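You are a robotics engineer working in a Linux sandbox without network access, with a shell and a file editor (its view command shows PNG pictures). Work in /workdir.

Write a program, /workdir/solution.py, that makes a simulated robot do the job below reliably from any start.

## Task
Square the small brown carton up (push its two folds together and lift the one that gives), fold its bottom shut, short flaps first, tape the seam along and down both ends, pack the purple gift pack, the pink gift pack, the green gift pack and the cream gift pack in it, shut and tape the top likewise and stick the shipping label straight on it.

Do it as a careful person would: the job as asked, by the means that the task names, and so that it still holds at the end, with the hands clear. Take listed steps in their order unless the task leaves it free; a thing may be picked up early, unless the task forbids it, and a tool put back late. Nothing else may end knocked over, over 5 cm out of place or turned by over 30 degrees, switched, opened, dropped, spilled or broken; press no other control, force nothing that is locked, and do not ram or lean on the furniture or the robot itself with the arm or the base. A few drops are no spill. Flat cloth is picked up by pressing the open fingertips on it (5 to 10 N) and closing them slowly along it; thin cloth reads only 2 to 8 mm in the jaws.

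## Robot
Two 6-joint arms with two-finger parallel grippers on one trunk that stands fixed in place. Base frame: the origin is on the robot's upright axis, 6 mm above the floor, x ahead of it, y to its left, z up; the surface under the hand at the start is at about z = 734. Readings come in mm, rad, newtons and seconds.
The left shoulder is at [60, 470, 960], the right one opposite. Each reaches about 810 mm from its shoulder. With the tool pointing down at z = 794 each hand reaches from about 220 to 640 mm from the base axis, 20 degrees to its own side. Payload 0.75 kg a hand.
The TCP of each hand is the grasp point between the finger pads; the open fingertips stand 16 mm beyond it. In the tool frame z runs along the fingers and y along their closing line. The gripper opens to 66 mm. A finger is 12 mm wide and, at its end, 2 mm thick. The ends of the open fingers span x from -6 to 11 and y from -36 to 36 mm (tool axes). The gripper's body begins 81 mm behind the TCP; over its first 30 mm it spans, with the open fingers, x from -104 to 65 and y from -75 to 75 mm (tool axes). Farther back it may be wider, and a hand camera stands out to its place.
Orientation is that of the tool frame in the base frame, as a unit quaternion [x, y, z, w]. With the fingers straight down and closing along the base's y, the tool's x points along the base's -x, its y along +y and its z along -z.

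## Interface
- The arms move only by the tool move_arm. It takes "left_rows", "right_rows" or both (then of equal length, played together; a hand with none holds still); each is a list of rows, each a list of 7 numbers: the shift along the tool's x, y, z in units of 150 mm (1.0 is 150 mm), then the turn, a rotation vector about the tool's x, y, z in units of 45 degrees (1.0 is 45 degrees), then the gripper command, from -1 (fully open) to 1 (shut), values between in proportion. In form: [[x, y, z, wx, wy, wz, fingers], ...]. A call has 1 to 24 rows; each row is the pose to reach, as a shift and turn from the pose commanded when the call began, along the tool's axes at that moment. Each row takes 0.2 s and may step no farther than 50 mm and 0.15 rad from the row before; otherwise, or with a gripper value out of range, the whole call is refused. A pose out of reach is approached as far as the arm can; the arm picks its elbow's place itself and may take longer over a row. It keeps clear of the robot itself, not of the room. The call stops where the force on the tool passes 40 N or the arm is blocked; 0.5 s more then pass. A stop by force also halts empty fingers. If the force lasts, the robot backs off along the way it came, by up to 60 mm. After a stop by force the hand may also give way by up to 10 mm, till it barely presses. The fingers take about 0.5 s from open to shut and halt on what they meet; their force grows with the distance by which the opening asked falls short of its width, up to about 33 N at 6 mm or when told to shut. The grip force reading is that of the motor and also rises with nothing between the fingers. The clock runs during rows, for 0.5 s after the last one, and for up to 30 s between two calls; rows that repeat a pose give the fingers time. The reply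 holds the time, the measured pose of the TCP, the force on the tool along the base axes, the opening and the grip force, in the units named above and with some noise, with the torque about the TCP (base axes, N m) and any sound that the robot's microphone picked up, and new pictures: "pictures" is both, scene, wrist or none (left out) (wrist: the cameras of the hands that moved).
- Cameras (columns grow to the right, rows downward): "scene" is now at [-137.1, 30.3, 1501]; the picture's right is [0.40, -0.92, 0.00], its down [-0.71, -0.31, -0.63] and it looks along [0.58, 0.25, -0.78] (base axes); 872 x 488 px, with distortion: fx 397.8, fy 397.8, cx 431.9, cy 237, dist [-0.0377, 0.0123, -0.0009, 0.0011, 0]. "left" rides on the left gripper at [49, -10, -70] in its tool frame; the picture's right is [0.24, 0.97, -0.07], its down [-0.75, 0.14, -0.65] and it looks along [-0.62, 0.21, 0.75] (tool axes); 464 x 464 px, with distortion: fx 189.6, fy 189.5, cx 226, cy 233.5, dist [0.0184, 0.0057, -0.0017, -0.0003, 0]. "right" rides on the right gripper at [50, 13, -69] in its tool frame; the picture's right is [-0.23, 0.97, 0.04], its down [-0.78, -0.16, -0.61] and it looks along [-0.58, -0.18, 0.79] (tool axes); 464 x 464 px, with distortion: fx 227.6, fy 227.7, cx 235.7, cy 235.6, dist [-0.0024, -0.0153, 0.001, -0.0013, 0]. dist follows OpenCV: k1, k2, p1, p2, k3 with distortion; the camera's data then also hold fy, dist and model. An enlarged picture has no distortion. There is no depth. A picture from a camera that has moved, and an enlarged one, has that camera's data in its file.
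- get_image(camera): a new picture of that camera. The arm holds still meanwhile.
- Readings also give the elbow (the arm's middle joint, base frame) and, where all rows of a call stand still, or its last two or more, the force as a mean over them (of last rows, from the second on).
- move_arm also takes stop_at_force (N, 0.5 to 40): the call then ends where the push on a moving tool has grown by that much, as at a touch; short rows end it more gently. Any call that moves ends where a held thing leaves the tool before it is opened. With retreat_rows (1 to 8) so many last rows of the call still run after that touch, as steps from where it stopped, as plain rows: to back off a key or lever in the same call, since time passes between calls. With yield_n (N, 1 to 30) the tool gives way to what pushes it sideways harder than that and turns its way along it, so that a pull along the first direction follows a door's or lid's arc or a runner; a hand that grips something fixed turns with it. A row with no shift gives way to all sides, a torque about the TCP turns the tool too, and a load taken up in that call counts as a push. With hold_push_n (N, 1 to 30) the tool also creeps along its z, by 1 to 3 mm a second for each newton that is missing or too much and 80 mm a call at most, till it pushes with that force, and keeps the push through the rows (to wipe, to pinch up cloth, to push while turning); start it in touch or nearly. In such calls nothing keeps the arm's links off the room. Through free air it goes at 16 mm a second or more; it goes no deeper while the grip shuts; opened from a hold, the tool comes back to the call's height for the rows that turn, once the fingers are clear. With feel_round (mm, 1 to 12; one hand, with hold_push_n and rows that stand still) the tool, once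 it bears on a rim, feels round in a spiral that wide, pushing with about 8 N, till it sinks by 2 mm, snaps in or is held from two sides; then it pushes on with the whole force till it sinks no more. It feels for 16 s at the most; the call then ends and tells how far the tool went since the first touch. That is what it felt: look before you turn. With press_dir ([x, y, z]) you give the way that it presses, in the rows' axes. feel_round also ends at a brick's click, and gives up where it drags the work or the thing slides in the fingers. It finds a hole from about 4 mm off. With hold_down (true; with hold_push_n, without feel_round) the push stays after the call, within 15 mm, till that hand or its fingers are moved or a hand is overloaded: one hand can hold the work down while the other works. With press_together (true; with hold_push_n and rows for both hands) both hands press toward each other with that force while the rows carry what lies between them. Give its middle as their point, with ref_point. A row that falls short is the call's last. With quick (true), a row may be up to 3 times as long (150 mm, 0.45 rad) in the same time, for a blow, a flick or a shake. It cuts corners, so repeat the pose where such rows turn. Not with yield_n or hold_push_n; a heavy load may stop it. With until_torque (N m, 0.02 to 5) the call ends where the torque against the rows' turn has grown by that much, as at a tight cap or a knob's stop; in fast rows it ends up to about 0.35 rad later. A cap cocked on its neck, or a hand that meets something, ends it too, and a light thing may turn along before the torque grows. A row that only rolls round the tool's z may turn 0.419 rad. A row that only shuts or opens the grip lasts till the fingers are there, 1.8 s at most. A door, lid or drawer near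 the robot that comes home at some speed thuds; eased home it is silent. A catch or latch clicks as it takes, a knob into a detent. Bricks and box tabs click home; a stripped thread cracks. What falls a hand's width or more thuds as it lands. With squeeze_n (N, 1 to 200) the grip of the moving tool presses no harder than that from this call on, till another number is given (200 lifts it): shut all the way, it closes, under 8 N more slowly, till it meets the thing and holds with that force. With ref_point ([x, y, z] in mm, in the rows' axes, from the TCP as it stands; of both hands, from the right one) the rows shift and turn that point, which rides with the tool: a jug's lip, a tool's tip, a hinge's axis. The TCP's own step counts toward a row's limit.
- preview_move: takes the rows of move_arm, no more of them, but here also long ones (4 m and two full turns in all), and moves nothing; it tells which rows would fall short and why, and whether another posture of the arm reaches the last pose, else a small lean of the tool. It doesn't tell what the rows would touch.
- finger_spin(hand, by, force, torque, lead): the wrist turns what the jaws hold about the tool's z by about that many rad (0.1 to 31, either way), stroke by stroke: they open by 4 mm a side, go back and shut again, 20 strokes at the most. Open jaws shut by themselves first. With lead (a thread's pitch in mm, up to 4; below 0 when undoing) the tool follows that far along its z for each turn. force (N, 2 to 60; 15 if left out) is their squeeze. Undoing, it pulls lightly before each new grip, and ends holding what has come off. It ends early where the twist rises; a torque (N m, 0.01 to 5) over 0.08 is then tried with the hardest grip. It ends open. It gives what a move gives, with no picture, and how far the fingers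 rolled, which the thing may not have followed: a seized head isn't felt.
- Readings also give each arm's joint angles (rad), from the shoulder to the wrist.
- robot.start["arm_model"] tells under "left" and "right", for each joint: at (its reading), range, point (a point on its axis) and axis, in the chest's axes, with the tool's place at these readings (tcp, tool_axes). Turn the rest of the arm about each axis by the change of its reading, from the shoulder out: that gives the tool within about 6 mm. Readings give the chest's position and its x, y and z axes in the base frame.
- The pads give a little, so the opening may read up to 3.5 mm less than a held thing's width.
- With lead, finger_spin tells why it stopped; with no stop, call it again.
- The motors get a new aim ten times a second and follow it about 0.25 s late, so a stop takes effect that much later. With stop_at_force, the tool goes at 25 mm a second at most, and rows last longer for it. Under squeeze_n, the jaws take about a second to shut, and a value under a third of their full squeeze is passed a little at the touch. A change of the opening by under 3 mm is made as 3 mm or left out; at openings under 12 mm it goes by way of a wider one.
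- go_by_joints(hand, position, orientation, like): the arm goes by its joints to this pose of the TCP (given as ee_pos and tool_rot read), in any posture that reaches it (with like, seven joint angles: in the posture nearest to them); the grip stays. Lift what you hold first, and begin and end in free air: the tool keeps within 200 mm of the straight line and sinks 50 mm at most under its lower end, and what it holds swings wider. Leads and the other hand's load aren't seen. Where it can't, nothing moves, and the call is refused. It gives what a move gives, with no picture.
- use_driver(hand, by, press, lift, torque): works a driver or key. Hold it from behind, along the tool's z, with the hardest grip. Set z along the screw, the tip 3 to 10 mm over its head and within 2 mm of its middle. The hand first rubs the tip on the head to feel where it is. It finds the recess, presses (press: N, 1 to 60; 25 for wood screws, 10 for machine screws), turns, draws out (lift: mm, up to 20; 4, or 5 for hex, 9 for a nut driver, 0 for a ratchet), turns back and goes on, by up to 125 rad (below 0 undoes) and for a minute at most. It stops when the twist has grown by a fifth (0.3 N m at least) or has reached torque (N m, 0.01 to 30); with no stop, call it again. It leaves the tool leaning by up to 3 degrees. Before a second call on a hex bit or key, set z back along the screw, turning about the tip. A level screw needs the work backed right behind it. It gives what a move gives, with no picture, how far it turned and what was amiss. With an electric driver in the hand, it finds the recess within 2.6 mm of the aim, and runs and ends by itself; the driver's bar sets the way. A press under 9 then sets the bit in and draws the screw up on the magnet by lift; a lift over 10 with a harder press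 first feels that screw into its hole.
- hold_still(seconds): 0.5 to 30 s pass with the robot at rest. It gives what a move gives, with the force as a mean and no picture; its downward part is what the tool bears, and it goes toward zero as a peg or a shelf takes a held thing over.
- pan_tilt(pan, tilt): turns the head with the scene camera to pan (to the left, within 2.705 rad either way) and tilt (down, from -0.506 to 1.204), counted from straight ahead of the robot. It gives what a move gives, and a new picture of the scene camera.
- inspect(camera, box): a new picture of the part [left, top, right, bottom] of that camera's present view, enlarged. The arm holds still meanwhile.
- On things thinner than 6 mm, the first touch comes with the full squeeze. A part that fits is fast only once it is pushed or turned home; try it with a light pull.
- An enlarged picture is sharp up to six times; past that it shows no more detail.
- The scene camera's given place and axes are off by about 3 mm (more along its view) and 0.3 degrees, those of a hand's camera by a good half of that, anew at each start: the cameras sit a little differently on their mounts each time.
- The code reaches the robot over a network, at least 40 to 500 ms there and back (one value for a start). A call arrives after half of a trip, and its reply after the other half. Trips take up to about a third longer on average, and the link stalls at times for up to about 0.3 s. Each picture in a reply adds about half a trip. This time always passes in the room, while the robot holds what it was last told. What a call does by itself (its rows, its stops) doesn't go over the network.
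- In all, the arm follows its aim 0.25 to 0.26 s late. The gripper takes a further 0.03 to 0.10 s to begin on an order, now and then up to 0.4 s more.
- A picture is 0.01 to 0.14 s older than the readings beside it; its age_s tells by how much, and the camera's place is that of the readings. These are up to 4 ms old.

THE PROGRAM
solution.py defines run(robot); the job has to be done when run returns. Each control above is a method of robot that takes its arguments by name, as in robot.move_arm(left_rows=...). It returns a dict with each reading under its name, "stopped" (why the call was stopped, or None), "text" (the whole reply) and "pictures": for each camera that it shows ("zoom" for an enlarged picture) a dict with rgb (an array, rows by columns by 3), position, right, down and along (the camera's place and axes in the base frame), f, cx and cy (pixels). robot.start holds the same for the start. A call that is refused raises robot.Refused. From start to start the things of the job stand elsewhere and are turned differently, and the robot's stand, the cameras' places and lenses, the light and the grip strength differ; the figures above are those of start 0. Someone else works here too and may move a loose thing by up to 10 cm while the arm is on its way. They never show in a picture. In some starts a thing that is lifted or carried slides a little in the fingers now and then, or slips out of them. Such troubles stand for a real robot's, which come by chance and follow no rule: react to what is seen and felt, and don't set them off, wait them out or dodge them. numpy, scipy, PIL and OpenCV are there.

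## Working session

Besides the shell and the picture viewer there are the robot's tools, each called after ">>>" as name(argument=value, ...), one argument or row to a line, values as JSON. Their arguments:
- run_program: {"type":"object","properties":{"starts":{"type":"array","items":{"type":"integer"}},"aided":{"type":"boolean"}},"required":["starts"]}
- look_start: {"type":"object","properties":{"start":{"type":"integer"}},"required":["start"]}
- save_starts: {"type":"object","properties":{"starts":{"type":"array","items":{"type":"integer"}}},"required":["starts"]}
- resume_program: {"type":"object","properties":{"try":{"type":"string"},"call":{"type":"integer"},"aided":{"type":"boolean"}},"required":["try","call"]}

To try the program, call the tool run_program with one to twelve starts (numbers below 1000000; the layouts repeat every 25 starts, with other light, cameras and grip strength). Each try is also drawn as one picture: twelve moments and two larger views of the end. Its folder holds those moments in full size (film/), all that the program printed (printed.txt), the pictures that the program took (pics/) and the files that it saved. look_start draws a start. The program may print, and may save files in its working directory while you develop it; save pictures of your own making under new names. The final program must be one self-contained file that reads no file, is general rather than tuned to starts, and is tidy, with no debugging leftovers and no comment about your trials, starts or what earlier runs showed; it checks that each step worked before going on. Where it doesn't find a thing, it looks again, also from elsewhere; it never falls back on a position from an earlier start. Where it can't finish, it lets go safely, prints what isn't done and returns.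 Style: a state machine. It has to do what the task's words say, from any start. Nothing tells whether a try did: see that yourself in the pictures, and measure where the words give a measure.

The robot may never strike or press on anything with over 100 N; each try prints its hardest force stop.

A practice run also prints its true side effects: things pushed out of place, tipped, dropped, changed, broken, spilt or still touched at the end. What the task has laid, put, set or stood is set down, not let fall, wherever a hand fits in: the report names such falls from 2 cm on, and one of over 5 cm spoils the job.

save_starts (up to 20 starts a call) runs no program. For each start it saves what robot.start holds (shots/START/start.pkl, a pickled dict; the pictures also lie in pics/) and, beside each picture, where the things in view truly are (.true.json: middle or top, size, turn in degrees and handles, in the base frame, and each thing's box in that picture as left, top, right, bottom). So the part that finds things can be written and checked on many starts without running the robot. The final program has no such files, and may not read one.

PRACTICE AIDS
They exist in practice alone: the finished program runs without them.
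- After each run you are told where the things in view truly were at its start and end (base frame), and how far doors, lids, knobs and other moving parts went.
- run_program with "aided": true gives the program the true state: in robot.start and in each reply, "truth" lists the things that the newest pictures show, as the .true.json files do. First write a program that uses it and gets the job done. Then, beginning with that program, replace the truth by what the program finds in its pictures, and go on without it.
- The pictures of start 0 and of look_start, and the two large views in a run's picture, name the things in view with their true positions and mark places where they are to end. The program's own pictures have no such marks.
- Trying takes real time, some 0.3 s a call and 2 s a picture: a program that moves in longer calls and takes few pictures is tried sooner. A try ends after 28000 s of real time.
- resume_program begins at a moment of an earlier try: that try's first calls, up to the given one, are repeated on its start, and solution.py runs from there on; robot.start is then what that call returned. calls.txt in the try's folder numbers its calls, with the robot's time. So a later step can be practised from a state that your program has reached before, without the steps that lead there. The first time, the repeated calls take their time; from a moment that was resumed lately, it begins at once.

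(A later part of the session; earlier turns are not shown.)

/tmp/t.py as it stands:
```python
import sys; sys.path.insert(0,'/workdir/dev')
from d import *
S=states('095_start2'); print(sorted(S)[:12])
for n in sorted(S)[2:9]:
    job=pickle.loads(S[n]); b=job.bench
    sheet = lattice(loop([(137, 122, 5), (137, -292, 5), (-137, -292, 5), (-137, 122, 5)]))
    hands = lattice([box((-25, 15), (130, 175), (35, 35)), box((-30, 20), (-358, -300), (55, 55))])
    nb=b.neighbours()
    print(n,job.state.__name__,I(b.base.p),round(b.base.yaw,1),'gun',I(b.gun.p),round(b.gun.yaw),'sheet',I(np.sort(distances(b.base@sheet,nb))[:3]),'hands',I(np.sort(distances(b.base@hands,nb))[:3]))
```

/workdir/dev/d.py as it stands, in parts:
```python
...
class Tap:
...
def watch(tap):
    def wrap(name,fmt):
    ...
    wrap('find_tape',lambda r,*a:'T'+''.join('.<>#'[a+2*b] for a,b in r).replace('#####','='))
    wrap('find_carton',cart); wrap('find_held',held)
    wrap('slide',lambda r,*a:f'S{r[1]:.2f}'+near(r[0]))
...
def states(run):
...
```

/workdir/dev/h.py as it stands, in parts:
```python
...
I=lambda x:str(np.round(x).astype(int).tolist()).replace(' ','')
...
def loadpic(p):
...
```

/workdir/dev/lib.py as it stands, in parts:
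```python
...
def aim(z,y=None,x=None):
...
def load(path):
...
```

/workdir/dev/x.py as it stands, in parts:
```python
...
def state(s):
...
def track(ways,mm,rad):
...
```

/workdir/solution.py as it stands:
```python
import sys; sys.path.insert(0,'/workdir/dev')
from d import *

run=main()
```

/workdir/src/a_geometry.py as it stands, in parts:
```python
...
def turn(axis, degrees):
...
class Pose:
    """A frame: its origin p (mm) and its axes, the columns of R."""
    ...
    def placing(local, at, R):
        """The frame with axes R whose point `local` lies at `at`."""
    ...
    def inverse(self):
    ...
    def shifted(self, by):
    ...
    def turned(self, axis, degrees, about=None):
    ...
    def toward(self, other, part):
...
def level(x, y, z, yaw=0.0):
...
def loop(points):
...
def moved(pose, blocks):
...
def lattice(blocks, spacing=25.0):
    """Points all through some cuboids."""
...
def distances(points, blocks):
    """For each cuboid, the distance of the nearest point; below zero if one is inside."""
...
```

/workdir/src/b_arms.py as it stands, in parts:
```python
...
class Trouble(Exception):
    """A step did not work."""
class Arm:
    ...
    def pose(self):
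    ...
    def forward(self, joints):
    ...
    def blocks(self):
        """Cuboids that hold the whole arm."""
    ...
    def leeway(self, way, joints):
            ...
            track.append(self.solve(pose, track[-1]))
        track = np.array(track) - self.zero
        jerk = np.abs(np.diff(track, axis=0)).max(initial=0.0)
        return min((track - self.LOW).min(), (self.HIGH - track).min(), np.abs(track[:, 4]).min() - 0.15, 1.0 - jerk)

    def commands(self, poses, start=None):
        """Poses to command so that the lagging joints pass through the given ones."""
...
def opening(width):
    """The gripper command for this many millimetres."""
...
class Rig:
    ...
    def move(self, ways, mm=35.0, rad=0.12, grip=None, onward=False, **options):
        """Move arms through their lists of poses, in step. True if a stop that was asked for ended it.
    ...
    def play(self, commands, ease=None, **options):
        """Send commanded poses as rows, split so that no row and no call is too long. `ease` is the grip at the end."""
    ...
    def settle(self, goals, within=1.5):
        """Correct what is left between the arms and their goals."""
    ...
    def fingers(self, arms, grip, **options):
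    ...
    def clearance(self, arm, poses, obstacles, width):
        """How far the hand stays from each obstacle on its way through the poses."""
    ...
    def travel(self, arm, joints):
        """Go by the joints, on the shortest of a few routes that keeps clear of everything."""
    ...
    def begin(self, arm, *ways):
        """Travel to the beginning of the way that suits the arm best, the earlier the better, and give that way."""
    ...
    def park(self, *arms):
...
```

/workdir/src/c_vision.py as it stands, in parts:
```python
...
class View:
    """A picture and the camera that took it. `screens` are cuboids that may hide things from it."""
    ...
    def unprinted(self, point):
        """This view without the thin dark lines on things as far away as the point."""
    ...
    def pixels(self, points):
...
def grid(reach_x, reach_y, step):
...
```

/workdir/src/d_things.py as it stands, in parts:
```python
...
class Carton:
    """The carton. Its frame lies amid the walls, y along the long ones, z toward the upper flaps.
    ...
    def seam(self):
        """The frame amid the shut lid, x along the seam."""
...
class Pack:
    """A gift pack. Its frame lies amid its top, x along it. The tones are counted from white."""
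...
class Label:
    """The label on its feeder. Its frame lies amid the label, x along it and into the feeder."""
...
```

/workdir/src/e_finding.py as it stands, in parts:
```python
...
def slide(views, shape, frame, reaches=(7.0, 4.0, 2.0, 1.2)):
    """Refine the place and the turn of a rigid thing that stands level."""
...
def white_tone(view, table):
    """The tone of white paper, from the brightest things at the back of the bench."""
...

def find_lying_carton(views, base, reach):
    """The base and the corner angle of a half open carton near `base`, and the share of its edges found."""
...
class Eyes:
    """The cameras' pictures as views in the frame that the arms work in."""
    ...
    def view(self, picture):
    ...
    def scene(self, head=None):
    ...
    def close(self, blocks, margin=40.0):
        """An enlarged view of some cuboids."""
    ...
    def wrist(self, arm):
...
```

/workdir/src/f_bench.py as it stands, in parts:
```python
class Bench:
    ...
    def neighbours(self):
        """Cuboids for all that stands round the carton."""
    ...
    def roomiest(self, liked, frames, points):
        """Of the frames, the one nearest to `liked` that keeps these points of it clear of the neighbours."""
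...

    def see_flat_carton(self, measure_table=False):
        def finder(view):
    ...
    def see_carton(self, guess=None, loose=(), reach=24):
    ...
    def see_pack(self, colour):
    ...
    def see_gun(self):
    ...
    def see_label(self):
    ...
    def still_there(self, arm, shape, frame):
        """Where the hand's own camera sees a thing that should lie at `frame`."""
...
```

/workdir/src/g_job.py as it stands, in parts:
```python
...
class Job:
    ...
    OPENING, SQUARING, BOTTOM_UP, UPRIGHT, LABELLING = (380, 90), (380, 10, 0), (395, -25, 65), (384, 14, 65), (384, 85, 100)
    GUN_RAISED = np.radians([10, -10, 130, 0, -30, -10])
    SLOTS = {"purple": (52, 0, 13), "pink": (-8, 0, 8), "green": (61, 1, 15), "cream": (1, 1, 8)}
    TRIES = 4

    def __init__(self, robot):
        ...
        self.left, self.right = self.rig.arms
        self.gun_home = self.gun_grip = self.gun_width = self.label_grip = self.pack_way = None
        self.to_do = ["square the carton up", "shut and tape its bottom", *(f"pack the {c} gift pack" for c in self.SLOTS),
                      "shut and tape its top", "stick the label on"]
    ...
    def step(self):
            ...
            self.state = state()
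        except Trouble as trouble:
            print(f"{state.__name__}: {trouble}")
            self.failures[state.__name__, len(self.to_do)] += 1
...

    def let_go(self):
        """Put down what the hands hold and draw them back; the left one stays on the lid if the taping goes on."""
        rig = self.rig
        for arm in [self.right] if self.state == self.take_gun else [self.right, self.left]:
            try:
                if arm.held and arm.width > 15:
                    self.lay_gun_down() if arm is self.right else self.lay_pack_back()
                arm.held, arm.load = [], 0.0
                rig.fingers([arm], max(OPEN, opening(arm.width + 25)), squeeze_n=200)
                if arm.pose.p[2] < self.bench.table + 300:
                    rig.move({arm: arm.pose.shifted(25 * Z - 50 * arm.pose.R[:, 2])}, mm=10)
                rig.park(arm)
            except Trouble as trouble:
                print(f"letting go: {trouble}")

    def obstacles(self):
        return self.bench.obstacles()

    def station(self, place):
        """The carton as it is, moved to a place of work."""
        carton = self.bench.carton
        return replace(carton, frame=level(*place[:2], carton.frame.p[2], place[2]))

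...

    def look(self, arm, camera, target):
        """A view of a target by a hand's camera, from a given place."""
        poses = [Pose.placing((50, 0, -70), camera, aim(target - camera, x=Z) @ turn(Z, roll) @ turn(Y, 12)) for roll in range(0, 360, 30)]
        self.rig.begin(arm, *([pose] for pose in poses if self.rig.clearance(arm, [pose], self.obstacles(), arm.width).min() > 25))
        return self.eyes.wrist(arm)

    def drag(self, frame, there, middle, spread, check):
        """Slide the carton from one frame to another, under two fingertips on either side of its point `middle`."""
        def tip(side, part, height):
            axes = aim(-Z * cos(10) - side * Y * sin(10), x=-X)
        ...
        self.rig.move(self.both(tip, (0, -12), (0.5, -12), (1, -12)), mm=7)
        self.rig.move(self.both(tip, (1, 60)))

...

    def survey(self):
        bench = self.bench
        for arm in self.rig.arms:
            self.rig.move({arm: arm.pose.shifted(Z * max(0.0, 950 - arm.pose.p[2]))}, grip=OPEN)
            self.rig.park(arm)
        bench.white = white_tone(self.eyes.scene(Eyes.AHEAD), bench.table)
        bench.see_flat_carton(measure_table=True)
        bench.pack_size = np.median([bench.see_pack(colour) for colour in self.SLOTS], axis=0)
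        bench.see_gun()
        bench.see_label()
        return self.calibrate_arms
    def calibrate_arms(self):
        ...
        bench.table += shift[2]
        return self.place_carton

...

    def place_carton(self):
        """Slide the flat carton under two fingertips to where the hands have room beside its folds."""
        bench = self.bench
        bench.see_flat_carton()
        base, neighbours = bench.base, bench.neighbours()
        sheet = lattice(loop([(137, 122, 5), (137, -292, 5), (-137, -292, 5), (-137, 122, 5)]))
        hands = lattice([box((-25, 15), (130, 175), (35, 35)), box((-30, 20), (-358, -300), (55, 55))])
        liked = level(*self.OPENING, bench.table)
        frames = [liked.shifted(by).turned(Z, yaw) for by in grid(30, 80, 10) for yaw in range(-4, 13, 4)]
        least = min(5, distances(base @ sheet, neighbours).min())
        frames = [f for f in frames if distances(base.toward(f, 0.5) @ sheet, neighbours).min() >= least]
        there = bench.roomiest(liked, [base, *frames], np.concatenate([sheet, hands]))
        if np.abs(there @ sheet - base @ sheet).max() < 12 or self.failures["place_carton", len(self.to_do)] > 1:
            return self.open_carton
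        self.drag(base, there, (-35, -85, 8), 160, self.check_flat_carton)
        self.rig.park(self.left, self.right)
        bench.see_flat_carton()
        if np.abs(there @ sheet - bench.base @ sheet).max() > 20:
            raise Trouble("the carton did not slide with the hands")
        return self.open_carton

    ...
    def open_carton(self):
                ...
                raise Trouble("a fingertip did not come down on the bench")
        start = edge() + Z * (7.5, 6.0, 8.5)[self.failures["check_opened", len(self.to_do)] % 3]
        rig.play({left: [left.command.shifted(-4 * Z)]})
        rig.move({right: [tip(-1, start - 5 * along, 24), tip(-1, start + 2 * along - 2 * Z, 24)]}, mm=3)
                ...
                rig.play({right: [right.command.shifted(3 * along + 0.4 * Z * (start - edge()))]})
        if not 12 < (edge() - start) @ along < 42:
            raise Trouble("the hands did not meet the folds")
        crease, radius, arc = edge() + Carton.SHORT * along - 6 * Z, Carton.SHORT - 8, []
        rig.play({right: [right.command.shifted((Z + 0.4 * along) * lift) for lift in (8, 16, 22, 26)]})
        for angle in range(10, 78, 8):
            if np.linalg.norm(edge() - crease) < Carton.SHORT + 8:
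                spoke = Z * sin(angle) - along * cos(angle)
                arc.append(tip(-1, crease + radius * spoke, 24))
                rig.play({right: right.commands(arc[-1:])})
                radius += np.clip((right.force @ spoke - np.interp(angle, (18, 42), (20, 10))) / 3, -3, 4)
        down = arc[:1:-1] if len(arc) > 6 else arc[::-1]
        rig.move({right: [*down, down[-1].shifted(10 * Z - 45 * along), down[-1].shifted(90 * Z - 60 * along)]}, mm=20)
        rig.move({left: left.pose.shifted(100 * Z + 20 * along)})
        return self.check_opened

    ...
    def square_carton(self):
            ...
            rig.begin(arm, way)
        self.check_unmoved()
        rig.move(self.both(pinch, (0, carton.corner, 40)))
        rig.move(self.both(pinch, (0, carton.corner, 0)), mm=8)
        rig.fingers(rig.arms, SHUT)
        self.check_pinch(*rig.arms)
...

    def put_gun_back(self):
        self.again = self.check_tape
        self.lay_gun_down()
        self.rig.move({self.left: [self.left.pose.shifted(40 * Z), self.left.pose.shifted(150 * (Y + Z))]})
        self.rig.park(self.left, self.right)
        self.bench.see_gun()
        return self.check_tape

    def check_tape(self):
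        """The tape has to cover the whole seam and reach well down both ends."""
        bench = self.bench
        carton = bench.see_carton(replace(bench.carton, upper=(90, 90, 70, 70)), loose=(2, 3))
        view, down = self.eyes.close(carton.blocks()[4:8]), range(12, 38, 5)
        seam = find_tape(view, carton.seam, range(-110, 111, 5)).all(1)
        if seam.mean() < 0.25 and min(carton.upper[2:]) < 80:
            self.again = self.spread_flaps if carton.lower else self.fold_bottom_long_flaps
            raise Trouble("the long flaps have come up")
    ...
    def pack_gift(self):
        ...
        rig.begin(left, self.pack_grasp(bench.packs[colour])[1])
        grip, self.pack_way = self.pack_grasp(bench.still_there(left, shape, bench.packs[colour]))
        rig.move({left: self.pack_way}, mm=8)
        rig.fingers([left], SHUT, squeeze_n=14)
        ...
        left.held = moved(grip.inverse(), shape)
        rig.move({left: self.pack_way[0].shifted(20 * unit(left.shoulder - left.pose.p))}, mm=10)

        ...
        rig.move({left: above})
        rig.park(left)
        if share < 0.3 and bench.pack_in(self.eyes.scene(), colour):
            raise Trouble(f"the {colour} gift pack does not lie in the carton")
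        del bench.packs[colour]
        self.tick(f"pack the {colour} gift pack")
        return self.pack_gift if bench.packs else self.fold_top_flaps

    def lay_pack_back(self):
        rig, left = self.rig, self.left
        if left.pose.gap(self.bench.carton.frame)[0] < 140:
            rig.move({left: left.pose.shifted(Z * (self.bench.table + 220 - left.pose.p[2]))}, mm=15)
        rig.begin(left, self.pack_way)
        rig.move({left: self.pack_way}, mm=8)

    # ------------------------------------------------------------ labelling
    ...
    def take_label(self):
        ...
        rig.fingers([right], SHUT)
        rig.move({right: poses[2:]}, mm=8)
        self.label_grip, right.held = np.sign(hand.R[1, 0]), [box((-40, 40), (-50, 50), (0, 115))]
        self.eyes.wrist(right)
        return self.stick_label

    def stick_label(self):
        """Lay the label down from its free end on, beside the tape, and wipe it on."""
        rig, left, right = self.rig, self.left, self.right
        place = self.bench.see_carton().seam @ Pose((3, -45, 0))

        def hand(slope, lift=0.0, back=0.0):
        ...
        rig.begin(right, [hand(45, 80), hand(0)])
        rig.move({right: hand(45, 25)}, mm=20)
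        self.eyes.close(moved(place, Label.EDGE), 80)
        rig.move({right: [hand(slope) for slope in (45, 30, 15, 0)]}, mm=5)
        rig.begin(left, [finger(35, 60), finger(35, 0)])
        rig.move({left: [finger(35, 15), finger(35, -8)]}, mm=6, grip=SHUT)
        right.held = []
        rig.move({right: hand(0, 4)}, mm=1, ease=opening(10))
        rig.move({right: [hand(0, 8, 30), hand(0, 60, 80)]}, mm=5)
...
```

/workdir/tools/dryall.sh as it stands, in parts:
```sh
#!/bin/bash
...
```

```bash
cd /workdir && ls runs/095_start2/my | grep png | tail -12 | tr '\n' ' '; R=runs/095_start2 tools/f.sh 543 570; R=runs/095_start2 tools/v.sh 3 0.6 548_ 554_ 555_ 558_ 570_ 529_
```

```text
526_zoom.png 529_right.png 532_zoom.png 536_zoom.png 542_zoom.png 543_scene.png 544_zoom.png 548_right.png 554_right.png 555_zoom.png 558_zoom.png 570_zoom.png #545 L700 r p[281,-472,1080] F[4,0,2] w24.1
#546 L701 r p[551,-137,857] F[-5,-3,3] w24.1
#547 L701 r p[541,-137,829] F[-3,-4,2] w24.1
#549 L703 r p[576,-130,811] F[-5,-4,3] w24.1
#550 L704 r p[576,-129,810] F[-3,-2,3] w24.1
#551 L704 r p[577,-128,810] F[2,0,2] w24.1
#552 L705 r p[578,-127,816] F[-1,0,9] w0.1
#553 L706 r p[486,-142,973] F[5,4,-2] w0.0
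#556 L723 r p[368,34,1000] F[-2,-8,-1] w0.0
#557 L724 r p[368,35,945] F[0,1,1] w0.0
#559 L726 r p[341,33,854] F[-2,-4,7] w0.0
#560 L727 l p[428,51,910] F[-5,4,0] w0.0
#561 L728 l p[430,50,844] F[1,0,2] w0.0
#562 L730 r p[339,32,849] F[0,0,2] w10.1
#563 L731 r p[260,25,910] F[1,6,-2] w10.1
#564 L732 r p[411,-248,1099] F[4,2,2] w10.1
#565 L732 r p[282,-472,1079] F[4,1,2] w10.1
#566 L733 l p[362,47,866] F[-4,4,0] w0.0
#567 L733 l p[447,54,872] F[-2,1,-4] w0.0
#568 L733 l p[448,55,910] F[-2,0,-5] w0.0
#569 L734 l p[283,471,1082] F[5,0,3] w0.0
```

View /workdir/v/a.png

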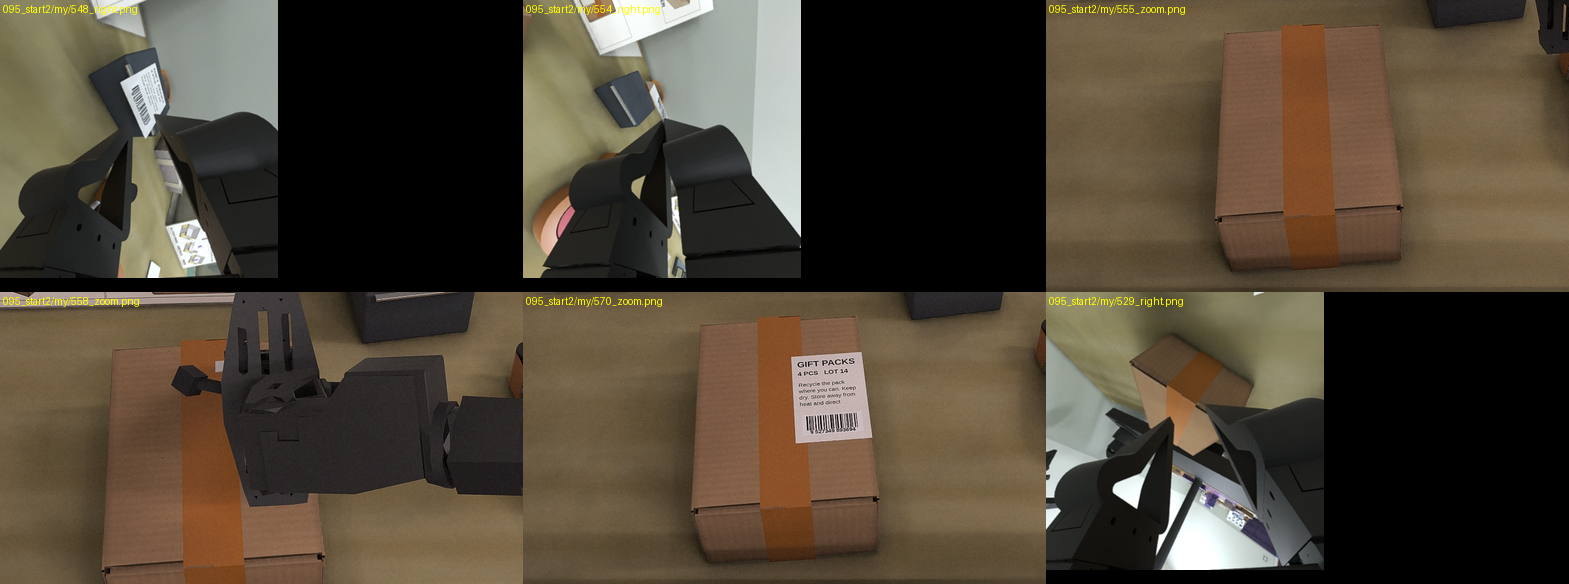

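```bash
cd /workdir && python3 - <<'E'
import json
d=json.load(open('/workdir/runs/095_start2/my/570_zoom.json'))
for k,t in d['truth'].items():
    if 'flap' not in k and 'wall' not in k: print(k,{a:b for a,b in t.items() if a not in('name','box')})
d=json.load(open('/workdir/runs/095_start2/my/554_right.json'))
print(d['truth'].get('shipping label'),d['arms']['right'])
E
sed -n 1,75p src/c_vision.py; sed -n 1,40p tools/dry2.py
```

```text
small brown carton {'centre': [391.0, -5.0, 783.0], 'size': [240.0, 101.0, 4.0], 'yaw': -175.0, 'tilt': 90, 'foot_top_z': [733.0, 834.0]}
purple gift pack {'centre': [324.0, 74.0, 756.0], 'size': [134.0, 46.0, 35.0], 'yaw': -88.0, 'tilt': 0, 'foot_top_z': [738.0, 773.0]}
small brown carton inside {'top': [384.0, 81.0, 739.0], 'size': [228.0, 158.0], 'yaw': -175.0}
pink gift pack {'centre': [392.0, 78.0, 752.0], 'size': [134.0, 46.0, 35.0], 'yaw': 93.0, 'tilt': 0, 'foot_top_z': [734.0, 770.0]}
green gift pack {'centre': [315.0, 73.0, 791.0], 'size': [134.0, 46.0, 35.0], 'yaw': 95.0, 'tilt': 0, 'foot_top_z': [773.0, 809.0]}
cream gift pack {'centre': [379.0, 82.0, 787.0], 'size': [134.0, 46.0, 35.0], 'yaw': 92.0, 'tilt': 0, 'foot_top_z': [770.0, 805.0]}
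shipping label {'centre': [395.0, 32.0, 836.0], 'size': [76.0, 114.0, 0.0], 'yaw': -85.0, 'tilt': 0, 'foot_top_z': [836.0, 836.0]}
red tape gun {'centre': [414.0, -310.0, 760.0], 'size': [307.0, 125.0, 58.0], 'yaw': 52.0, 'tilt': 0, 'foot_top_z': [731.0, 789.0], 'handles': [[371.0, -395.0, 760.0]]}
white liner pad {'centre': [500.0, -565.0, 744.0], 'size': [90.0, 90.0, 27.0], 'yaw': -82.0, 'tilt': 0, 'foot_top_z': [731.0, 758.0]}
{'name': 'shipping label', 'centre': [533.0, -139.0, 942.0], 'size': [76.0, 114.0, 0.0], 'yaw': -81.0, 'tilt': 38, 'foot_top_z': [909.0, 975.0]} {'p': [480.2, -145.5, 978.5], 'R': [[-0.15323461044685455, 0.39777938546854347, 0.9045942265222946], [0.9881074244293615, 0.049854757480515, 0.1454586571646138], [0.012762129476476536, 0.9161255719893572, -0.4006882384078659]], 'q': [0.8811429949473678, 0.2923987757112505, 1.9009608370564062, 1.4610672641679887, -0.6481419996628511, 0.49709280468888767], 'w': 0.0, 'off': [2.291117250853037, 1.0874351028416418, -3.1742320501087233]}

# ---------------------------------------------------------------- pictures

class View:
    """A picture and the camera that took it. `screens` are cuboids that may hide things from it."""

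    OPPONENT = np.array([[0.33, 0.34, 0.33], [1.5, -1.5, 0.0], [0.5, 0.5, -1.0]], np.float32)

    def __init__(self, picture, correction=Pose(), screens=()):
        axes = np.column_stack([picture["right"], picture["down"], picture["along"]])
        self.frame = correction @ Pose(picture["position"], axes)
        self.focal = vec(picture["f"], picture.get("fy", picture["f"]))
        self.centre = vec(picture["cx"], picture["cy"])
        self.dist = np.array(picture.get("dist", np.zeros(5)), float)
        self.tones = np.log(picture["rgb"].astype(np.float32) + 12) @ self.OPPONENT.T
        self.size = vec(*self.tones.shape[1::-1])
        self.screens = moved(self.frame.inverse(), screens)

    def unprinted(self, point):
        """This view without the thin dark lines on things as far away as the point."""
        plain = copy.copy(self)
        patch = np.ones((2 * math.ceil(self.scale(point) + 0.5) + 1,) * 2, np.uint8)
        colours = cv2.GaussianBlur(self.tones, (0, 0), 0.7) @ np.linalg.inv(self.OPPONENT.T)
        plain.tones = cv2.morphologyEx(colours, cv2.MORPH_CLOSE, patch) @ self.OPPONENT.T
        return plain

    def pixels(self, points):
        seen = (points - self.frame.p) @ self.frame.R
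        x, y = (np.clip(seen[..., k] / np.maximum(seen[..., 2], 1.0), -1.6, 1.6) for k in (0, 1))
        k1, k2, p1, p2, k3 = self.dist
        r = x * x + y * y
        gain = 1 + r * (k1 + r * (k2 + r * k3))
        bent = [x * gain + 2 * p1 * x * y + p2 * (r + 2 * x * x), y * gain + 2 * p2 * x * y + p1 * (r + 2 * y * y)]
        return np.stack(bent, -1) * self.focal + self.centre

    def holds(self, pixels):
        return np.all((pixels > 4) & (pixels < self.size - 5), axis=-1)

    def scale(self, points):
        """Pixels to a millimetre at these points."""
        return self.focal[0] / np.maximum((points - self.frame.p) @ self.frame.R[:, 2], 1.0)

    def at(self, pixels, image=None):
        image = self.tones if image is None else image
        flat = pixels.reshape(-1, 2).astype(np.float32)
        padded = np.resize(flat, (len(flat) // 1024 + 1, 1024, 2))
        values = cv2.remap(image, padded, None, cv2.INTER_LINEAR, borderMode=cv2.BORDER_REPLICATE)
        return values.reshape(-1, *image.shape[2:])[:len(flat)].reshape(pixels.shape[:-1] + image.shape[2:])

    def tone(self, points, blocks=()):
        """The median brightness, redness and yellowness of those points that are seen, or None."""
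        seen = self.sees(points, blocks)
        return np.median(self.at(self.pixels(points[seen])), axis=0) if seen.mean() > 0.2 else None

    def sees(self, points, blocks=()):
        """Which points lie in the picture with nothing in front of them."""
        free = self.holds(self.pixels(points))
        for solid in [*blocks, *moved(self.frame, self.screens)]:
            halves = np.linalg.norm(solid[:, :3], axis=0)
            if halves.min() > 0:
                back, bound = solid[:, :3] / halves ** 2, 1 - 0.4 / halves
                start, ray = (points - solid[:, 3]) @ back, (self.frame.p - points) @ back + 1e-9
                ends = np.stack([(-bound - start) / ray, (bound - start) / ray])
                free &= np.maximum(ends.min(0).max(-1), 0) > np.minimum(ends.max(0).min(-1), 1)
        return free

    def hidden(self):
        """An image that is 1 where a screen stands."""
        image = np.zeros(self.tones.shape[:2], np.float32)
        for solid in moved(self.frame, self.screens):
            corners = CORNERS @ solid.T
            if ((corners - self.frame.p) @ self.frame.R[:, 2]).min() > 0:
                cv2.fillConvexPoly(image, cv2.convexHull(self.pixels(corners).astype(np.int32)), 1.0)
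        return image

"""kinematic dry run of the whole job on saved layouts, with perception replaced by expectations"""
import sys,tempfile; sys.path.insert(0,'/workdir/dev'); from d import *
def dry(start):
    st=pickle.load(open(f'/workdir/shots/{start}/start.pkl','rb')); T={}
    for f in glob.glob(f'/workdir/runs/*_start{start}/my/00*scene.json')[-1:]: T.update(json.load(open(f)).get('truth',{}))
    for j in (0,25,50):
        for f in glob.glob(f'/workdir/shots/{start%25+j}/pics/*.true.json'): T.update({t['name']:t for t in json.load(open(f))['things']})
    T.setdefault('red tape gun',dict(centre=[450,-420,0],yaw=0)); z=T['small brown carton']['foot_top_z'][0]; out=[]; worst={}
    class Fake:
        Refused=KeyError; start=st; n=0
        def __init__(s): s.a={k:Arm(k,st) for k in('left','right')}
        def rep(s):
            s.n+=1; r=dict(stopped=None,text='time_s',pictures={k:st['pictures'].get(k,st['pictures']['scene']) for k in('scene','zoom','left','right')})
            for k,a in s.a.items(): r.update({k+'_ee_pos':a.command.p,k+'_tool_rot':Rotation.from_matrix(a.command.R).as_quat(),k+'_joint angles':np.insert(a.motors,2,0),k+'_force':[0,30 if k=='left' else -30,19] if getattr(job.state,'__name__','')!='open_carton' else [0,-12 if (job.bench.base.inverse()@(a.command@TIP))[1]>-280 else -5,19],k+'_width':a.width,k+'_wrist_torque':[0,0,0]})
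            return r
        def move_arm(s,**k):
            name=getattr(job.state,'__name__','')
            for n,a in s.a.items():
                c=a.command; real=getattr(job,n)
                for row in k.get(n+'_rows',[]):
                    a.command=c@Pose(np.array(row[:3])*150,from_rotvec(np.array(row[3:6])*math.pi/4)); q=a.solve(a.command,a.motors)
                    if min((q-a.LOW).min(),(a.HIGH-q).min())<0 or np.abs(q-a.motors).max()>1.2: worst[name,n[0],'limit']=I(np.degrees(q))
                    a.motors=q; a.width=max({'stand_carton':8,'take_gun':22,'lay_tape':22+2*(abs((job.bench.carton.seam.inverse()@a.command@job.gun_grip.inverse()@Gun.ROLLER)[0])<109 if name=='lay_tape' else 0),'pack_gift':job.bench.pack_size[1],'square_carton':3,'turn_carton':3,'spread_flaps':3}.get(name,0),33-33*row[6])
                    b=job.bench; obs={'plat':[b.PLATFORM],'pack':b.pack_blocks() if name!='pack_gift' else [],'gun':moved(b.gun,Gun.BULK) if b.gun and 'gun' not in name else [],'feed':moved(b.label,Label.FEEDER) if b.label else [],'carton':b.carton.blocks() if name in('take_gun','put_gun_back','take_label','check_tape') and n=='right' or name=='pack_gift' and a.command.gap(b.carton.frame)[0]>100 else []}
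                    P=a.command@real.points(a.width)
                    for o,bl in obs.items():
                        d=distances(P,bl).min() if bl else 99
                        if d<8: o+=str([x.lineno for x in traceback.extract_stack() if x.name==name][:1]); worst[name,n[0],o]=min(round(d),worst.get((name,n[0],o),99))
                    if 'stop_at_force' in k and (a.command@TIP)[2]<z: r=s.rep(); r['stopped']="in row 5 row's line"; return r
            r=s.rep(); r['text']='heard: rip' if name=='lay_tape' else ''; return r
        def go_by_joints(s,hand,position,orientation,like=None):
            worst[getattr(job.state,'__name__',''),hand[0],'swing']=''; a=s.a[hand]; a.command=Pose(position,Rotation.from_quat(orientation).as_matrix()); a.motors=a.solve(a.command,np.delete(like,2)); return s.rep()
        def __getattr__(s,n): return lambda **k:s.rep()
    Arm.droop=lambda s,q:(np.zeros(6),np.zeros(6))
    def flat(b,measure_table=0): t=T['small brown carton']; b.base=T.get('moved') or level(*t['centre'][:2],z,t['yaw']+90); b.table=z; b.carton=Carton.lying(b.base,2)
    def lying(b): b.carton=Carton.lying(b.base,20)
    def carton(b,guess=None,loose=(),**k): b.carton=replace(guess,upper=(90,)*4) if guess and guess.upper[2]==70 else guess or b.carton; return b.carton
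    def pack(b,c): t=T[c+' gift pack']; b.packs[c]=level(*t['centre'][:2],z+t['size'][2],t['yaw']); return t['size']
    def gun(b): t=T['red tape gun']; b.gun=level(*t['centre'][:2],z+29,t['yaw'])@Pose((37,10,0))
    def label(b): t=T['shipping label']; b.label=level(*t['centre'],t['yaw']+90)
```

```bash
cd /workdir && export R=runs/095_start2; tools/f.sh 49 51; tools/f.sh 97 99; tools/f.sh 144 146; cat >> /tmp/t.py <<'E'
for n in (42,90,137):
    job=pickle.loads(S[n]); bench=job.bench; base,neighbours=bench.base,bench.neighbours()
    liked = level(*job.OPENING, bench.table)
    frames = [liked.shifted(by).turned(Z, yaw) for by in grid(30, 80, 10) for yaw in range(-4, 13, 4)]
    least = min(5, distances(base @ sheet, neighbours).min())
    frames = [f for f in frames if distances(base.toward(f, 0.5) @ sheet, neighbours).min() >= least]
    t = bench.roomiest(liked, [base, *frames], np.concatenate([sheet, hands]))
    print('T',n,I(t.p),round(t.yaw),I(np.sort(distances(t@sheet,neighbours))[:3]),I(np.sort(distances(t@hands,neighbours))[:3]))
E
python3 /tmp/t.py | grep ^T; sed -n 40,70p tools/dry2.py; grep -n "\.tone(" src/*.py; cat tools/ed.py
```

```text
#49 L83 l p[426,250,772] F[2,-2,2] w0.0 r p[353,-62,778] F[-1,0,2] w0.0
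#50 L84 l p[368,191,754] F[8,3,10] w0.0 r p[338,-127,755] F[4,4,2] w0.0
#51 L85 l p[353,190,815] F[-2,1,-3] w0.0 r p[332,-133,817] F[1,0,-4] w0.0
#97 L83 l p[366,191,773] F[-1,1,2] w0.0 r p[343,-131,774] F[-1,-1,2] w0.0
#98 L84 l p[347,179,754] F[9,2,7] w0.0 r p[320,-140,756] F[6,2,4] w0.0
#99 L85 l p[335,180,815] F[0,1,-4] w0.0 r p[310,-144,819] F[0,-2,-4] w0.0
#144 L83 l p[352,179,774] F[3,-2,2] w0.0 r p[337,-140,777] F[1,1,3] w0.0
#145 L84 l p[346,176,754] F[9,0,7] w0.0 r p[320,-140,756] F[6,1,3] w0.0
#146 L85 l p[334,179,816] F[2,-2,-3] w0.0 r p[312,-142,820] F[1,1,-3] w0.0
T 42 [380,110,729] -4 [8,15,33] [1,14,15]
T 90 [360,100,729] -4 [17,22,22] [13,13,34]
T 137 [360,100,729] -4 [17,22,22] [13,13,34]
    def label(b): t=T['shipping label']; b.label=level(*t['centre'],t['yaw']+90)
    Bench.see_flat_carton,Bench.see_lying_carton,Bench.see_carton,Bench.see_pack,Bench.see_gun,Bench.see_label=flat,lying,carton,pack,gun,label
    h.find_tape=lambda v,f,p:np.ones((3,2),bool); View.unprinted=lambda v,p:v; h.slide=lambda v,s,f,*a:(f,1); h.find_held=lambda v,s,f,*a:(f,1); h.calibrate=lambda *a:({},np.zeros(3),1); h.camera_offset=lambda *a:np.zeros(3)
    exec(os.environ.get('DRY',''),globals(),locals())
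    if os.path.exists('/workdir/tools/drymore.py'): exec(open('/workdir/tools/drymore.py').read(),globals(),locals())
    f=Fake(); job=Job(f); job.TRIES=1; job.run()
    print(start,f.n,*[f'{a}/{b}/{c}:{v}' for (a,b,c),v in worst.items()],flush=True)
for k in sys.argv[1:] or range(12): dry(int(k))
def sub(p,*pairs):
    p=[f for f in __import__('glob').glob('/workdir/src/'+p+'*.py')][0] if len(p)==1 else '/workdir/'+p
    s=open(p).read()
    for a,b in zip(pairs[::2],pairs[1::2]):
        if s.count(a)!=1: print('!!',s.count(a),'matches:',a[:70]); continue
        s=s.replace(a,b)
    open(p,'w').write(s)
def fn(p,name,new):
    """replace a whole def"""
    import re
    p=[f for f in __import__('glob').glob('/workdir/src/'+p+'*.py')][0]; s=open(p).read()
    m=re.search(r'^( *)def '+name+r'\(.*?\n(?=\n+(?:\1\S|\S)|\n*\Z)',s,re.S|re.M)
    s=s[:m.start()]+(new.strip('\n')+'\n' if new else '')+s[m.end()+(0 if new else 1):]; open(p,'w').write(s)
```

```bash
cd /workdir && cat > /tmp/e.py <<'E'
import sys; sys.path.insert(0,'/workdir/tools')
from ed import *
sub('b','''        track = np.array(track) - self.zero
        jerk = np.abs(np.diff(track, axis=0)).max(initial=0.0)
        return min((track - self.LOW).min(), (self.HIGH - track).min(), np.abs(track[:, 4]).min() - 0.15, 1.0 - jerk)''',
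'''        track = np.array(track) - self.zero
        jerk = np.abs(np.diff(track, axis=0)).max(initial=0.0)
        bend = track[:, 2].min() + self.zero[2] - self.LOW[2]
        return min((track - self.LOW).min(), (self.HIGH - track).min(), np.abs(track[:, 4]).min() - 0.15, 1.0 - jerk, bend)''')
sub('g','TRIES = 4','TRIES = 5',
'self.label_grip = self.pack_way = None\n','self.label_grip = self.way_back = None\n        self.push_height = 7.5\n',
'''        except Trouble as trouble:
            print(f"{state.__name__}: {trouble}")''','''        except (Trouble, ArithmeticError, LookupError, ValueError, cv2.error) as trouble:
            print(f"{state.__name__}: {trouble}")''',
'''        start = edge() + Z * (7.5, 6.0, 8.5)[self.failures["check_opened", len(self.to_do)] % 3]
''','''        start = edge() + Z * self.push_height
''',
'''        if not 12 < (edge() - start) @ along < 42:
            raise Trouble("the hands did not meet the folds")
''','''        if not 12 < (edge() - start) @ along < 42:
            self.push_height -= 1.0
            raise Trouble("the hands did not meet the folds")
''',
'''            if np.linalg.norm(edge() - crease) < Carton.SHORT + 8:
                spoke = Z * sin(angle) - along * cos(angle)
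                arc.append(tip(-1, crease + radius * spoke, 24))
                rig.play({right: right.commands(arc[-1:])})
                radius += np.clip((right.force @ spoke - np.interp(angle, (18, 42), (20, 10))) / 3, -3, 4)
''','''            spoke = Z * sin(angle) - along * cos(angle)
            arc.append(tip(-1, crease + radius * spoke, 24))
            rig.play({right: right.commands(arc[-1:])})
            radius += np.clip((right.force @ spoke - np.interp(angle, (18, 42), (20, 10))) / 3, -3, 4)
            if np.linalg.norm(edge() - crease) > Carton.SHORT + 8 or -right.force @ along > 28:
                self.push_height += 1.0
                break
''',
'''        grip, self.pack_way = self.pack_grasp(bench.still_there(left, shape, bench.packs[colour]))
        rig.move({left: self.pack_way}, mm=8)''','''        grip, self.way_back = self.pack_grasp(bench.still_there(left, shape, bench.packs[colour]))
        rig.move({left: self.way_back}, mm=8)''',
'rig.move({left: self.pack_way[0].shifted(','rig.move({left: self.way_back[0].shifted(',
'''        self.rig.move(self.both(tip, (1, 60)))''','''        lag = np.mean([arm.goal.p - arm.pose.p for arm in self.rig.arms], axis=0) * (X + Y)
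        self.rig.move({arm: arm.goal.shifted(lag) for arm in self.rig.arms}, mm=7, onward=True)
        self.rig.move(self.both(tip, (1, 60)))''')
fn('g','let_go','''
    def let_go(self):
        """Put back what the hands hold and draw them back, but for a hand that the next state needs as it is."""
        rig = self.rig
        busy = {self.take_gun: self.left, self.stick_label: self.right}.get(self.state)
        for arm in (arm for arm in (self.right, self.left) if arm is not busy):
            try:
                if arm.held and (arm.width > 15 or self.label_grip):
                    self.lay_gun_down() if arm.load else self.lay_back(arm)
                arm.held, arm.load = [], 0.0
                if arm.width > 0.8 or self.label_grip:
                    rig.fingers([arm], max(OPEN, opening(arm.width + 25)), squeeze_n=200)
                if arm.pose.p[2] < self.bench.table + 300:
                    rig.move({arm: arm.pose.shifted(25 * Z - 50 * arm.pose.R[:, 2])}, mm=10)
                rig.park(arm)
            except Trouble as trouble:
                print(f"letting go: {trouble}")
                self.failures["let_go", len(self.to_do)] += 1
                if max(self.failures.values()) < self.TRIES:
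                    return self.let_go()
                self.state = None
''')
fn('g','look','''
    def look(self, arm, camera, target):
        """A view of a target by a hand's camera, from a given place."""
        poses = [Pose.placing((50, 0, -70), camera, aim(target - camera, x=Z) @ turn(Z, roll) @ turn(Y, tilt))
                 for tilt in (8, 20, 35, 50) for roll in range(0, 360, 45)]
        self.rig.fingers([arm], OPEN)
        self.rig.begin(arm, *([pose] for pose in poses if self.rig.clearance(arm, [pose], self.obstacles(), arm.width).min() > 25))
        return self.eyes.wrist(arm)
''')
fn('g','place_carton','''
    def place_carton(self):
        """Slide the flat carton under two fingertips to where the hands have room beside its folds."""
        bench = self.bench
        sheet = lattice(loop([(137, 122, 5), (137, -292, 5), (-137, -292, 5), (-137, 122, 5)]))
        bulk = np.concatenate([sheet, lattice([box((-25, 15), (130, 175), (35, 35)), box((-30, 20), (-358, -300), (55, 55))])])
        liked = level(*self.OPENING, bench.table)
        frames = [liked.shifted(by).turned(Z, yaw) for by in grid(30, 80, 10) for yaw in range(-4, 13, 4)]
        for last in (False, False, False, True):
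            bench.see_all()
            base, neighbours = bench.base, bench.neighbours()
            least = min(5, distances(base @ sheet, neighbours).min())
            free = [f for f in frames if distances(base.toward(f, 0.5) @ sheet, neighbours).min() >= least]
            there = bench.roomiest(liked, [base, *free], bulk)
            if np.abs(there @ sheet - base @ sheet).max() < (40 if last else 20 if distances(base @ bulk, neighbours).min() > 7 else 6):
                return self.open_carton
            self.drag(base, there, (-35, -85, 8), 160, self.check_flat_carton)
            self.rig.park(self.left, self.right)
        raise Trouble("the carton does not slide with the hands")
''')
fn('g','survey','''
    def survey(self):
        bench = self.bench
        for arm in self.rig.arms:
            self.rig.move({arm: arm.pose.shifted(Z * max(0.0, 950 - arm.pose.p[2]))}, grip=OPEN)
            self.rig.park(arm)
        bench.white = white_tone(self.eyes.scene(Eyes.AHEAD), bench.table)
        bench.see_all(measure_table=True)
        return self.calibrate_arms
''')
sub('f','''    def see_flat_carton(self, measure_table=False):''','''    def see_all(self, measure_table=False):
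        self.see_flat_carton(measure_table)
        self.pack_size = np.median([self.see_pack(colour) for colour in Pack.TONES], axis=0)
        self.see_gun()
        self.see_label()

    def see_flat_carton(self, measure_table=False):''')
fn('g','lay_pack_back','''
    def lay_back(self, arm):
        if arm.pose.gap(self.bench.carton.frame)[0] < 140:
            self.rig.move({arm: arm.pose.shifted(Z * (self.bench.table + 220 - arm.pose.p[2]))}, mm=15)
        self.rig.move({arm: self.rig.begin(arm, self.way_back)}, mm=8)
''')
fn('g','take_gun','''
    def grasp_gun(self):
        rig, bench, right = self.rig, self.bench, self.right
        rig.fingers([right], opening(50))
        bench.see_gun()
        rig.travel(right, self.gun_way(bench.gun, 70)[1])
        gun = bench.still_there(right, Gun.SHAPE, bench.gun)
        (above, behind, hand), _ = self.gun_way(gun, 110, right.joints)
        rig.move({right: [behind, hand]}, mm=10)
        rig.settle({right: hand})
        rig.fingers([right], SHUT)
        if abs(right.width - 23) > 5:
            raise Trouble("the gun's handle is not between the fingers")
        self.gun_home, self.gun_grip, self.gun_width, bench.gun = self.gun_home or gun, Gun.GRIP, right.width, None
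        right.held = [solid for droop in (0, 28) for solid in moved(Gun.GRIP.turned(Y, -droop).inverse(), Gun.BULK)]
        right.load = 4.0
        rig.move({right: above}, mm=12)

    def take_gun(self):
        self.grasp_gun()
        self.rig.travel(self.right, self.GUN_RAISED)
        return self.straighten_gun
''')
fn('g','put_gun_back','''
    def put_gun_back(self):
        self.again = self.check_gun_back
        self.lay_gun_down()
        self.rig.move({self.left: [self.left.pose.shifted(40 * Z), self.left.pose.shifted(150 * (Y + Z))]})
        return self.check_gun_back

    def check_gun_back(self):
        self.rig.park(self.left, self.right)
        self.bench.see_gun()
        shift, angle = self.bench.gun.gap(self.gun_home)
        if shift > 35 or angle > 0.35:
            self.grasp_gun()
            raise Trouble("the tape gun was not back in its place")
        return self.check_tape
''')
sub('g','''        rig.move({right: poses[2:]}, mm=8)
        self.label_grip, right.held = np.sign(hand.R[1, 0]), [box((-40, 40), (-50, 50), (0, 115))]
        self.eyes.wrist(right)
''','''        rig.move({right: poses[2:]}, mm=8)
        if label_stands_out(self.eyes.wrist(right), bench.label) > 0.6:
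            raise Trouble("the label is still on its feeder")
        self.label_grip, self.way_back = np.sign(hand.R[1, 0]), poses[:0:-1]
        right.held = [box((-40, 40), (-50, 50), (0, 115))]
''',
'''        place = self.bench.see_carton().seam @ Pose((3, -45, 0))
''','''        place = self.bench.see_carton().seam @ self.LABEL_PLACE
''',
'''        rig.move({right: hand(45, 25)}, mm=20)
        self.eyes.close(moved(place, Label.EDGE), 80)
''','''        self.check_unmoved()
        rig.move({right: hand(45, 25)}, mm=20)
        self.again, right.held = self.check_label, []
''',
'''        right.held = []
        rig.move({right: hand(0, 4)}''','''        rig.move({right: hand(0, 4)}''',
'''        rig.park(left)
        self.bench.see_carton()
        self.tick("stick the label on")
''','''        rig.park(left)
        return self.check_label

    def check_label(self):
        """The label has to lie wholly on the lid, and straight."""
        carton = self.bench.see_carton()
        label, share = find_stuck_label(self.eyes.close(carton.blocks()[:4]), carton.seam @ self.LABEL_PLACE)
        if share < 0.5:
            self.again = self.take_label
            raise Trouble("the label is not on the carton")
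        label = carton.seam.inverse() @ label
        if abs(label.yaw) < 8 and abs(label.p[1]) + Label.WIDTH / 2 < Carton.SHORT / 2 + 5:
            self.tick("stick the label on")
''',
'''    GUN_RAISED =''','''    LABEL_PLACE = Pose((0, -40, 0))
    GUN_RAISED =''')
sub('e','''def find_lying_carton(''','''def label_stands_out(view, label):
    """How much brighter it is where the label would be than round that place."""
    inside, outside = (np.median(view.at(view.pixels(label @ points))[:, 0]) for points in (Label.WHITE, Label.DARK))
    return inside - outside


def find_stuck_label(view, place):
    """The label near its place on the lid, and the share of its edges found."""
    label = max((place.shifted(by) for by in grid(40, 40, 8)),
                key=lambda frame: view.at(view.pixels(frame @ grid(54, 36, 6)))[:, 0].mean())
    label, share = slide([view.unprinted(label.p)], Label.EDGE, label, (14, 9, 5, 3, 2))
    return label, share * (label_stands_out(view, label) > 0.1)


def find_lying_carton(''')
fn('c','tone','')
sub('tools/dry2.py','h.find_tape=','h.label_stands_out=lambda *a:0; h.find_stuck_label=lambda v,p:(p,1); h.find_tape=',"def flat(b,measure_table=0): t","def flat(b,measure_table=0): t")
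sub('dev/d.py',"    wrap('find_carton',cart)","    wrap('label_stands_out',lambda r,*a:f'X{r:.2f}'); wrap('find_stuck_label',lambda r,v,p:f'X{r[1]:.2f}{I((p.inverse()@r[0]).p)}yaw{(p.inverse()@r[0]).yaw:.1f}')\n    wrap('find_carton',cart)")
E
python3 /tmp/e.py; cat tools/drymore.py; tools/dryall.sh; grep -n "def load\|def pic\|def view" dev/h.py
```

```text
if not hasattr(Rig,'begin0'):
    Rig.begin0=Rig.begin
    def _b(s,arm,*ways):
        try: return s.begin0(arm,*ways)
        except Trouble:
            o=[]
            for way in ways:
                for q in arm.postures(way[0]):
                    tr=[q]
                    for p in between({arm:way},40.,.15)[arm]: tr.append(arm.solve(p,tr[-1]))
                    o.append((arm.leeway(way,q),way,q,np.degrees(tr)))
            l,way,q,tr=max(o,key=lambda x:x[0])
            print('  NOREACH',traceback.extract_stack()[-2].name,arm.side,f'{l:.2f}',I(tr.min(0)),I(tr.max(0)),'d',I([np.linalg.norm(p@(0,0,-200)-arm.shoulder) for p in way]))
            s.travel(arm,q); return way
    Rig.begin=_b
if not hasattr(Bench,'room0'): Bench.room0=Bench.roomiest
def _r(b,liked,frames,points,T=T,worst=worst):
    f=b.room0(liked,frames,points); T.setdefault('moved',f); worst['at',I([*f.p[:2],f.yaw]),'']=round(distances(f@points,b.neighbours()).min()); return f
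Bench.roomiest=_r
0 355 at/[350,130,-4]/:7 open_carton/l/pack[197]:7 open_carton/l/pack[200]:7 open_carton/r/gun[201]:5 open_carton/r/gun[204]:4 at/[365,-5,65]/:16 lay_tape/r/plat[511]:8
1 354 at/[380,90,0]/:18 at/[395,-25,65]/:44
2 379 at/[370,120,-4]/:3 at/[350,110,-4]/:15 open_carton/r/gun[201]:3 open_carton/r/gun[204]:4 at/[375,-15,65]/:15 lay_tape/r/plat[511]:5
3 356 at/[380,90,0]/:17 at/[395,-25,65]/:48
4 356 at/[350,110,4]/:2 open_carton/l/pack[197]:-3 open_carton/r/gun[197]:5 open_carton/l/pack[200]:-6 open_carton/r/gun[201]:0 open_carton/r/gun[204]:4 stand_carton/r/gun[256]:7 at/[355,-25,65]/:6 flip_carton/r/gun[589]:8 take_label/r/feed[721]:7
5 360 at/[380,90,0]/:13 at/[395,-25,65]/:45
6 350 at/[380,90,0]/:19 open_carton/r/gun[201]:3 open_carton/r/gun[204]:4 at/[385,-25,65]/:15 pack_gift/l/carton[650]:-1 pack_gift/l/carton[652]:-2 pack_gift/l/carton[653]:1 pack_gift/l/carton[657]:-2 pack_gift/l/carton[664]:0
7 356 at/[360,110,0]/:14 open_carton/r/gun[204]:7 at/[395,-25,65]/:16
8 353 at/[380,50,0]/:15 at/[395,-25,65]/:45 lay_tape/r/plat[511]:4 lay_tape/r/plat[513]:7
9 355 at/[380,90,0]/:35 open_carton/r/gun[201]:4 open_carton/r/gun[204]:4 at/[395,-25,65]/:54
10 359 at/[380,110,0]/:13 open_carton/r/gun[204]:6 at/[395,-15,65]/:13
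11 354 at/[370,100,-4]/:11 open_carton/r/gun[204]:5 at/[385,-15,65]/:12
44:    def pic(s,camera): return s.call('get_image',camera=camera)['pictures'][camera]
85:def loadpic(p):
```

```bash
cd /workdir && sed -n 85,100p dev/h.py; cat > /tmp/t.py <<'E'
import sys; sys.path.insert(0,'/workdir/dev')
from d import *
S=states('095_start2'); R='/workdir/runs/095_start2/my/'
job=pickle.loads(S[max(S)]); b=job.bench
for n in('548_right','554_right'):
    p=loadpic(R+n+'.png'); a=p['arms']['right']; arm=job.right
    v=View(p,arm.forward(np.array(a['q']))@Pose(a['off'])@Pose(a['p'],np.array(a['R'])).inverse()); print(n,label_stands_out(v,b.label))
for n in('555_zoom','570_zoom'):
    p=loadpic(R+n+'.png'); v=View(p,Pose(p['shift'])); l,s=find_stuck_label(v,b.carton.seam@job.LABEL_PLACE); print(n,label_stands_out(v,l)); l=b.carton.seam.inverse()@l; print(s,l.p,l.yaw)
E
python3 /tmp/t.py
```

```text
def loadpic(p):
    d=json.load(open(p[:-4]+'.json')); d['rgb']=np.array(Image.open(p).convert('RGB')); return d
def pview(p,arm=None):
    c=loadpic(p); v=View(c)
    if arm is not None:
        A=c['arms'][arm.side]; v.frame=arm.forward(np.array(A['q']))@Pose(A['p'],A['R']).inverse()@v.frame
    return v,c['rgb']
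def rect(v,rgb,F,a,b,sc=2):
    u,w=np.meshgrid(np.arange(*a,1/sc),np.arange(*b,1/sc)); return v.at(v.pixels(F@np.stack([u,w,0*u],-1)),rgb).copy()

def truecarton(T,guess=None):
    """standing carton from a truth dict"""
    t=T['small brown carton']; now={n.replace('small brown carton ',''):x['now'] for n,x in T.items() if 'now' in x and 'brown carton ' in n}
    up=t['centre'][2]<835; y=turn(Z,t['yaw'])@X*(1 if up else -1); V=np.cross(y,Z)
    th=([v if 'back' not in n else 180-v for n,v in now.items() if n.endswith('wall')]+[88])[0]; th=180-th if up else th
    sides=('right','left','front','back') if up else Carton.SIDES
548_right 0.96685314
554_right -0.012131214
555_zoom 0.063943386
0.0 [-29.1 -62.2   0. ] -0.36313377091578913
570_zoom 0.7008271
0.8373315 [  5.7 -49.7   0. ] -0.05118018098866619
```

```bash
cd /workdir && python3 - <<'E'
import sys; sys.path.insert(0,'/workdir/tools')
from ed import *
sub('g','bench.label) > 0.6:','bench.label) > 0.5:')
sub('e','label) > 0.1)','label) > 0.25)')
E
tools/go.sh ""
```

```text
(no output)
```

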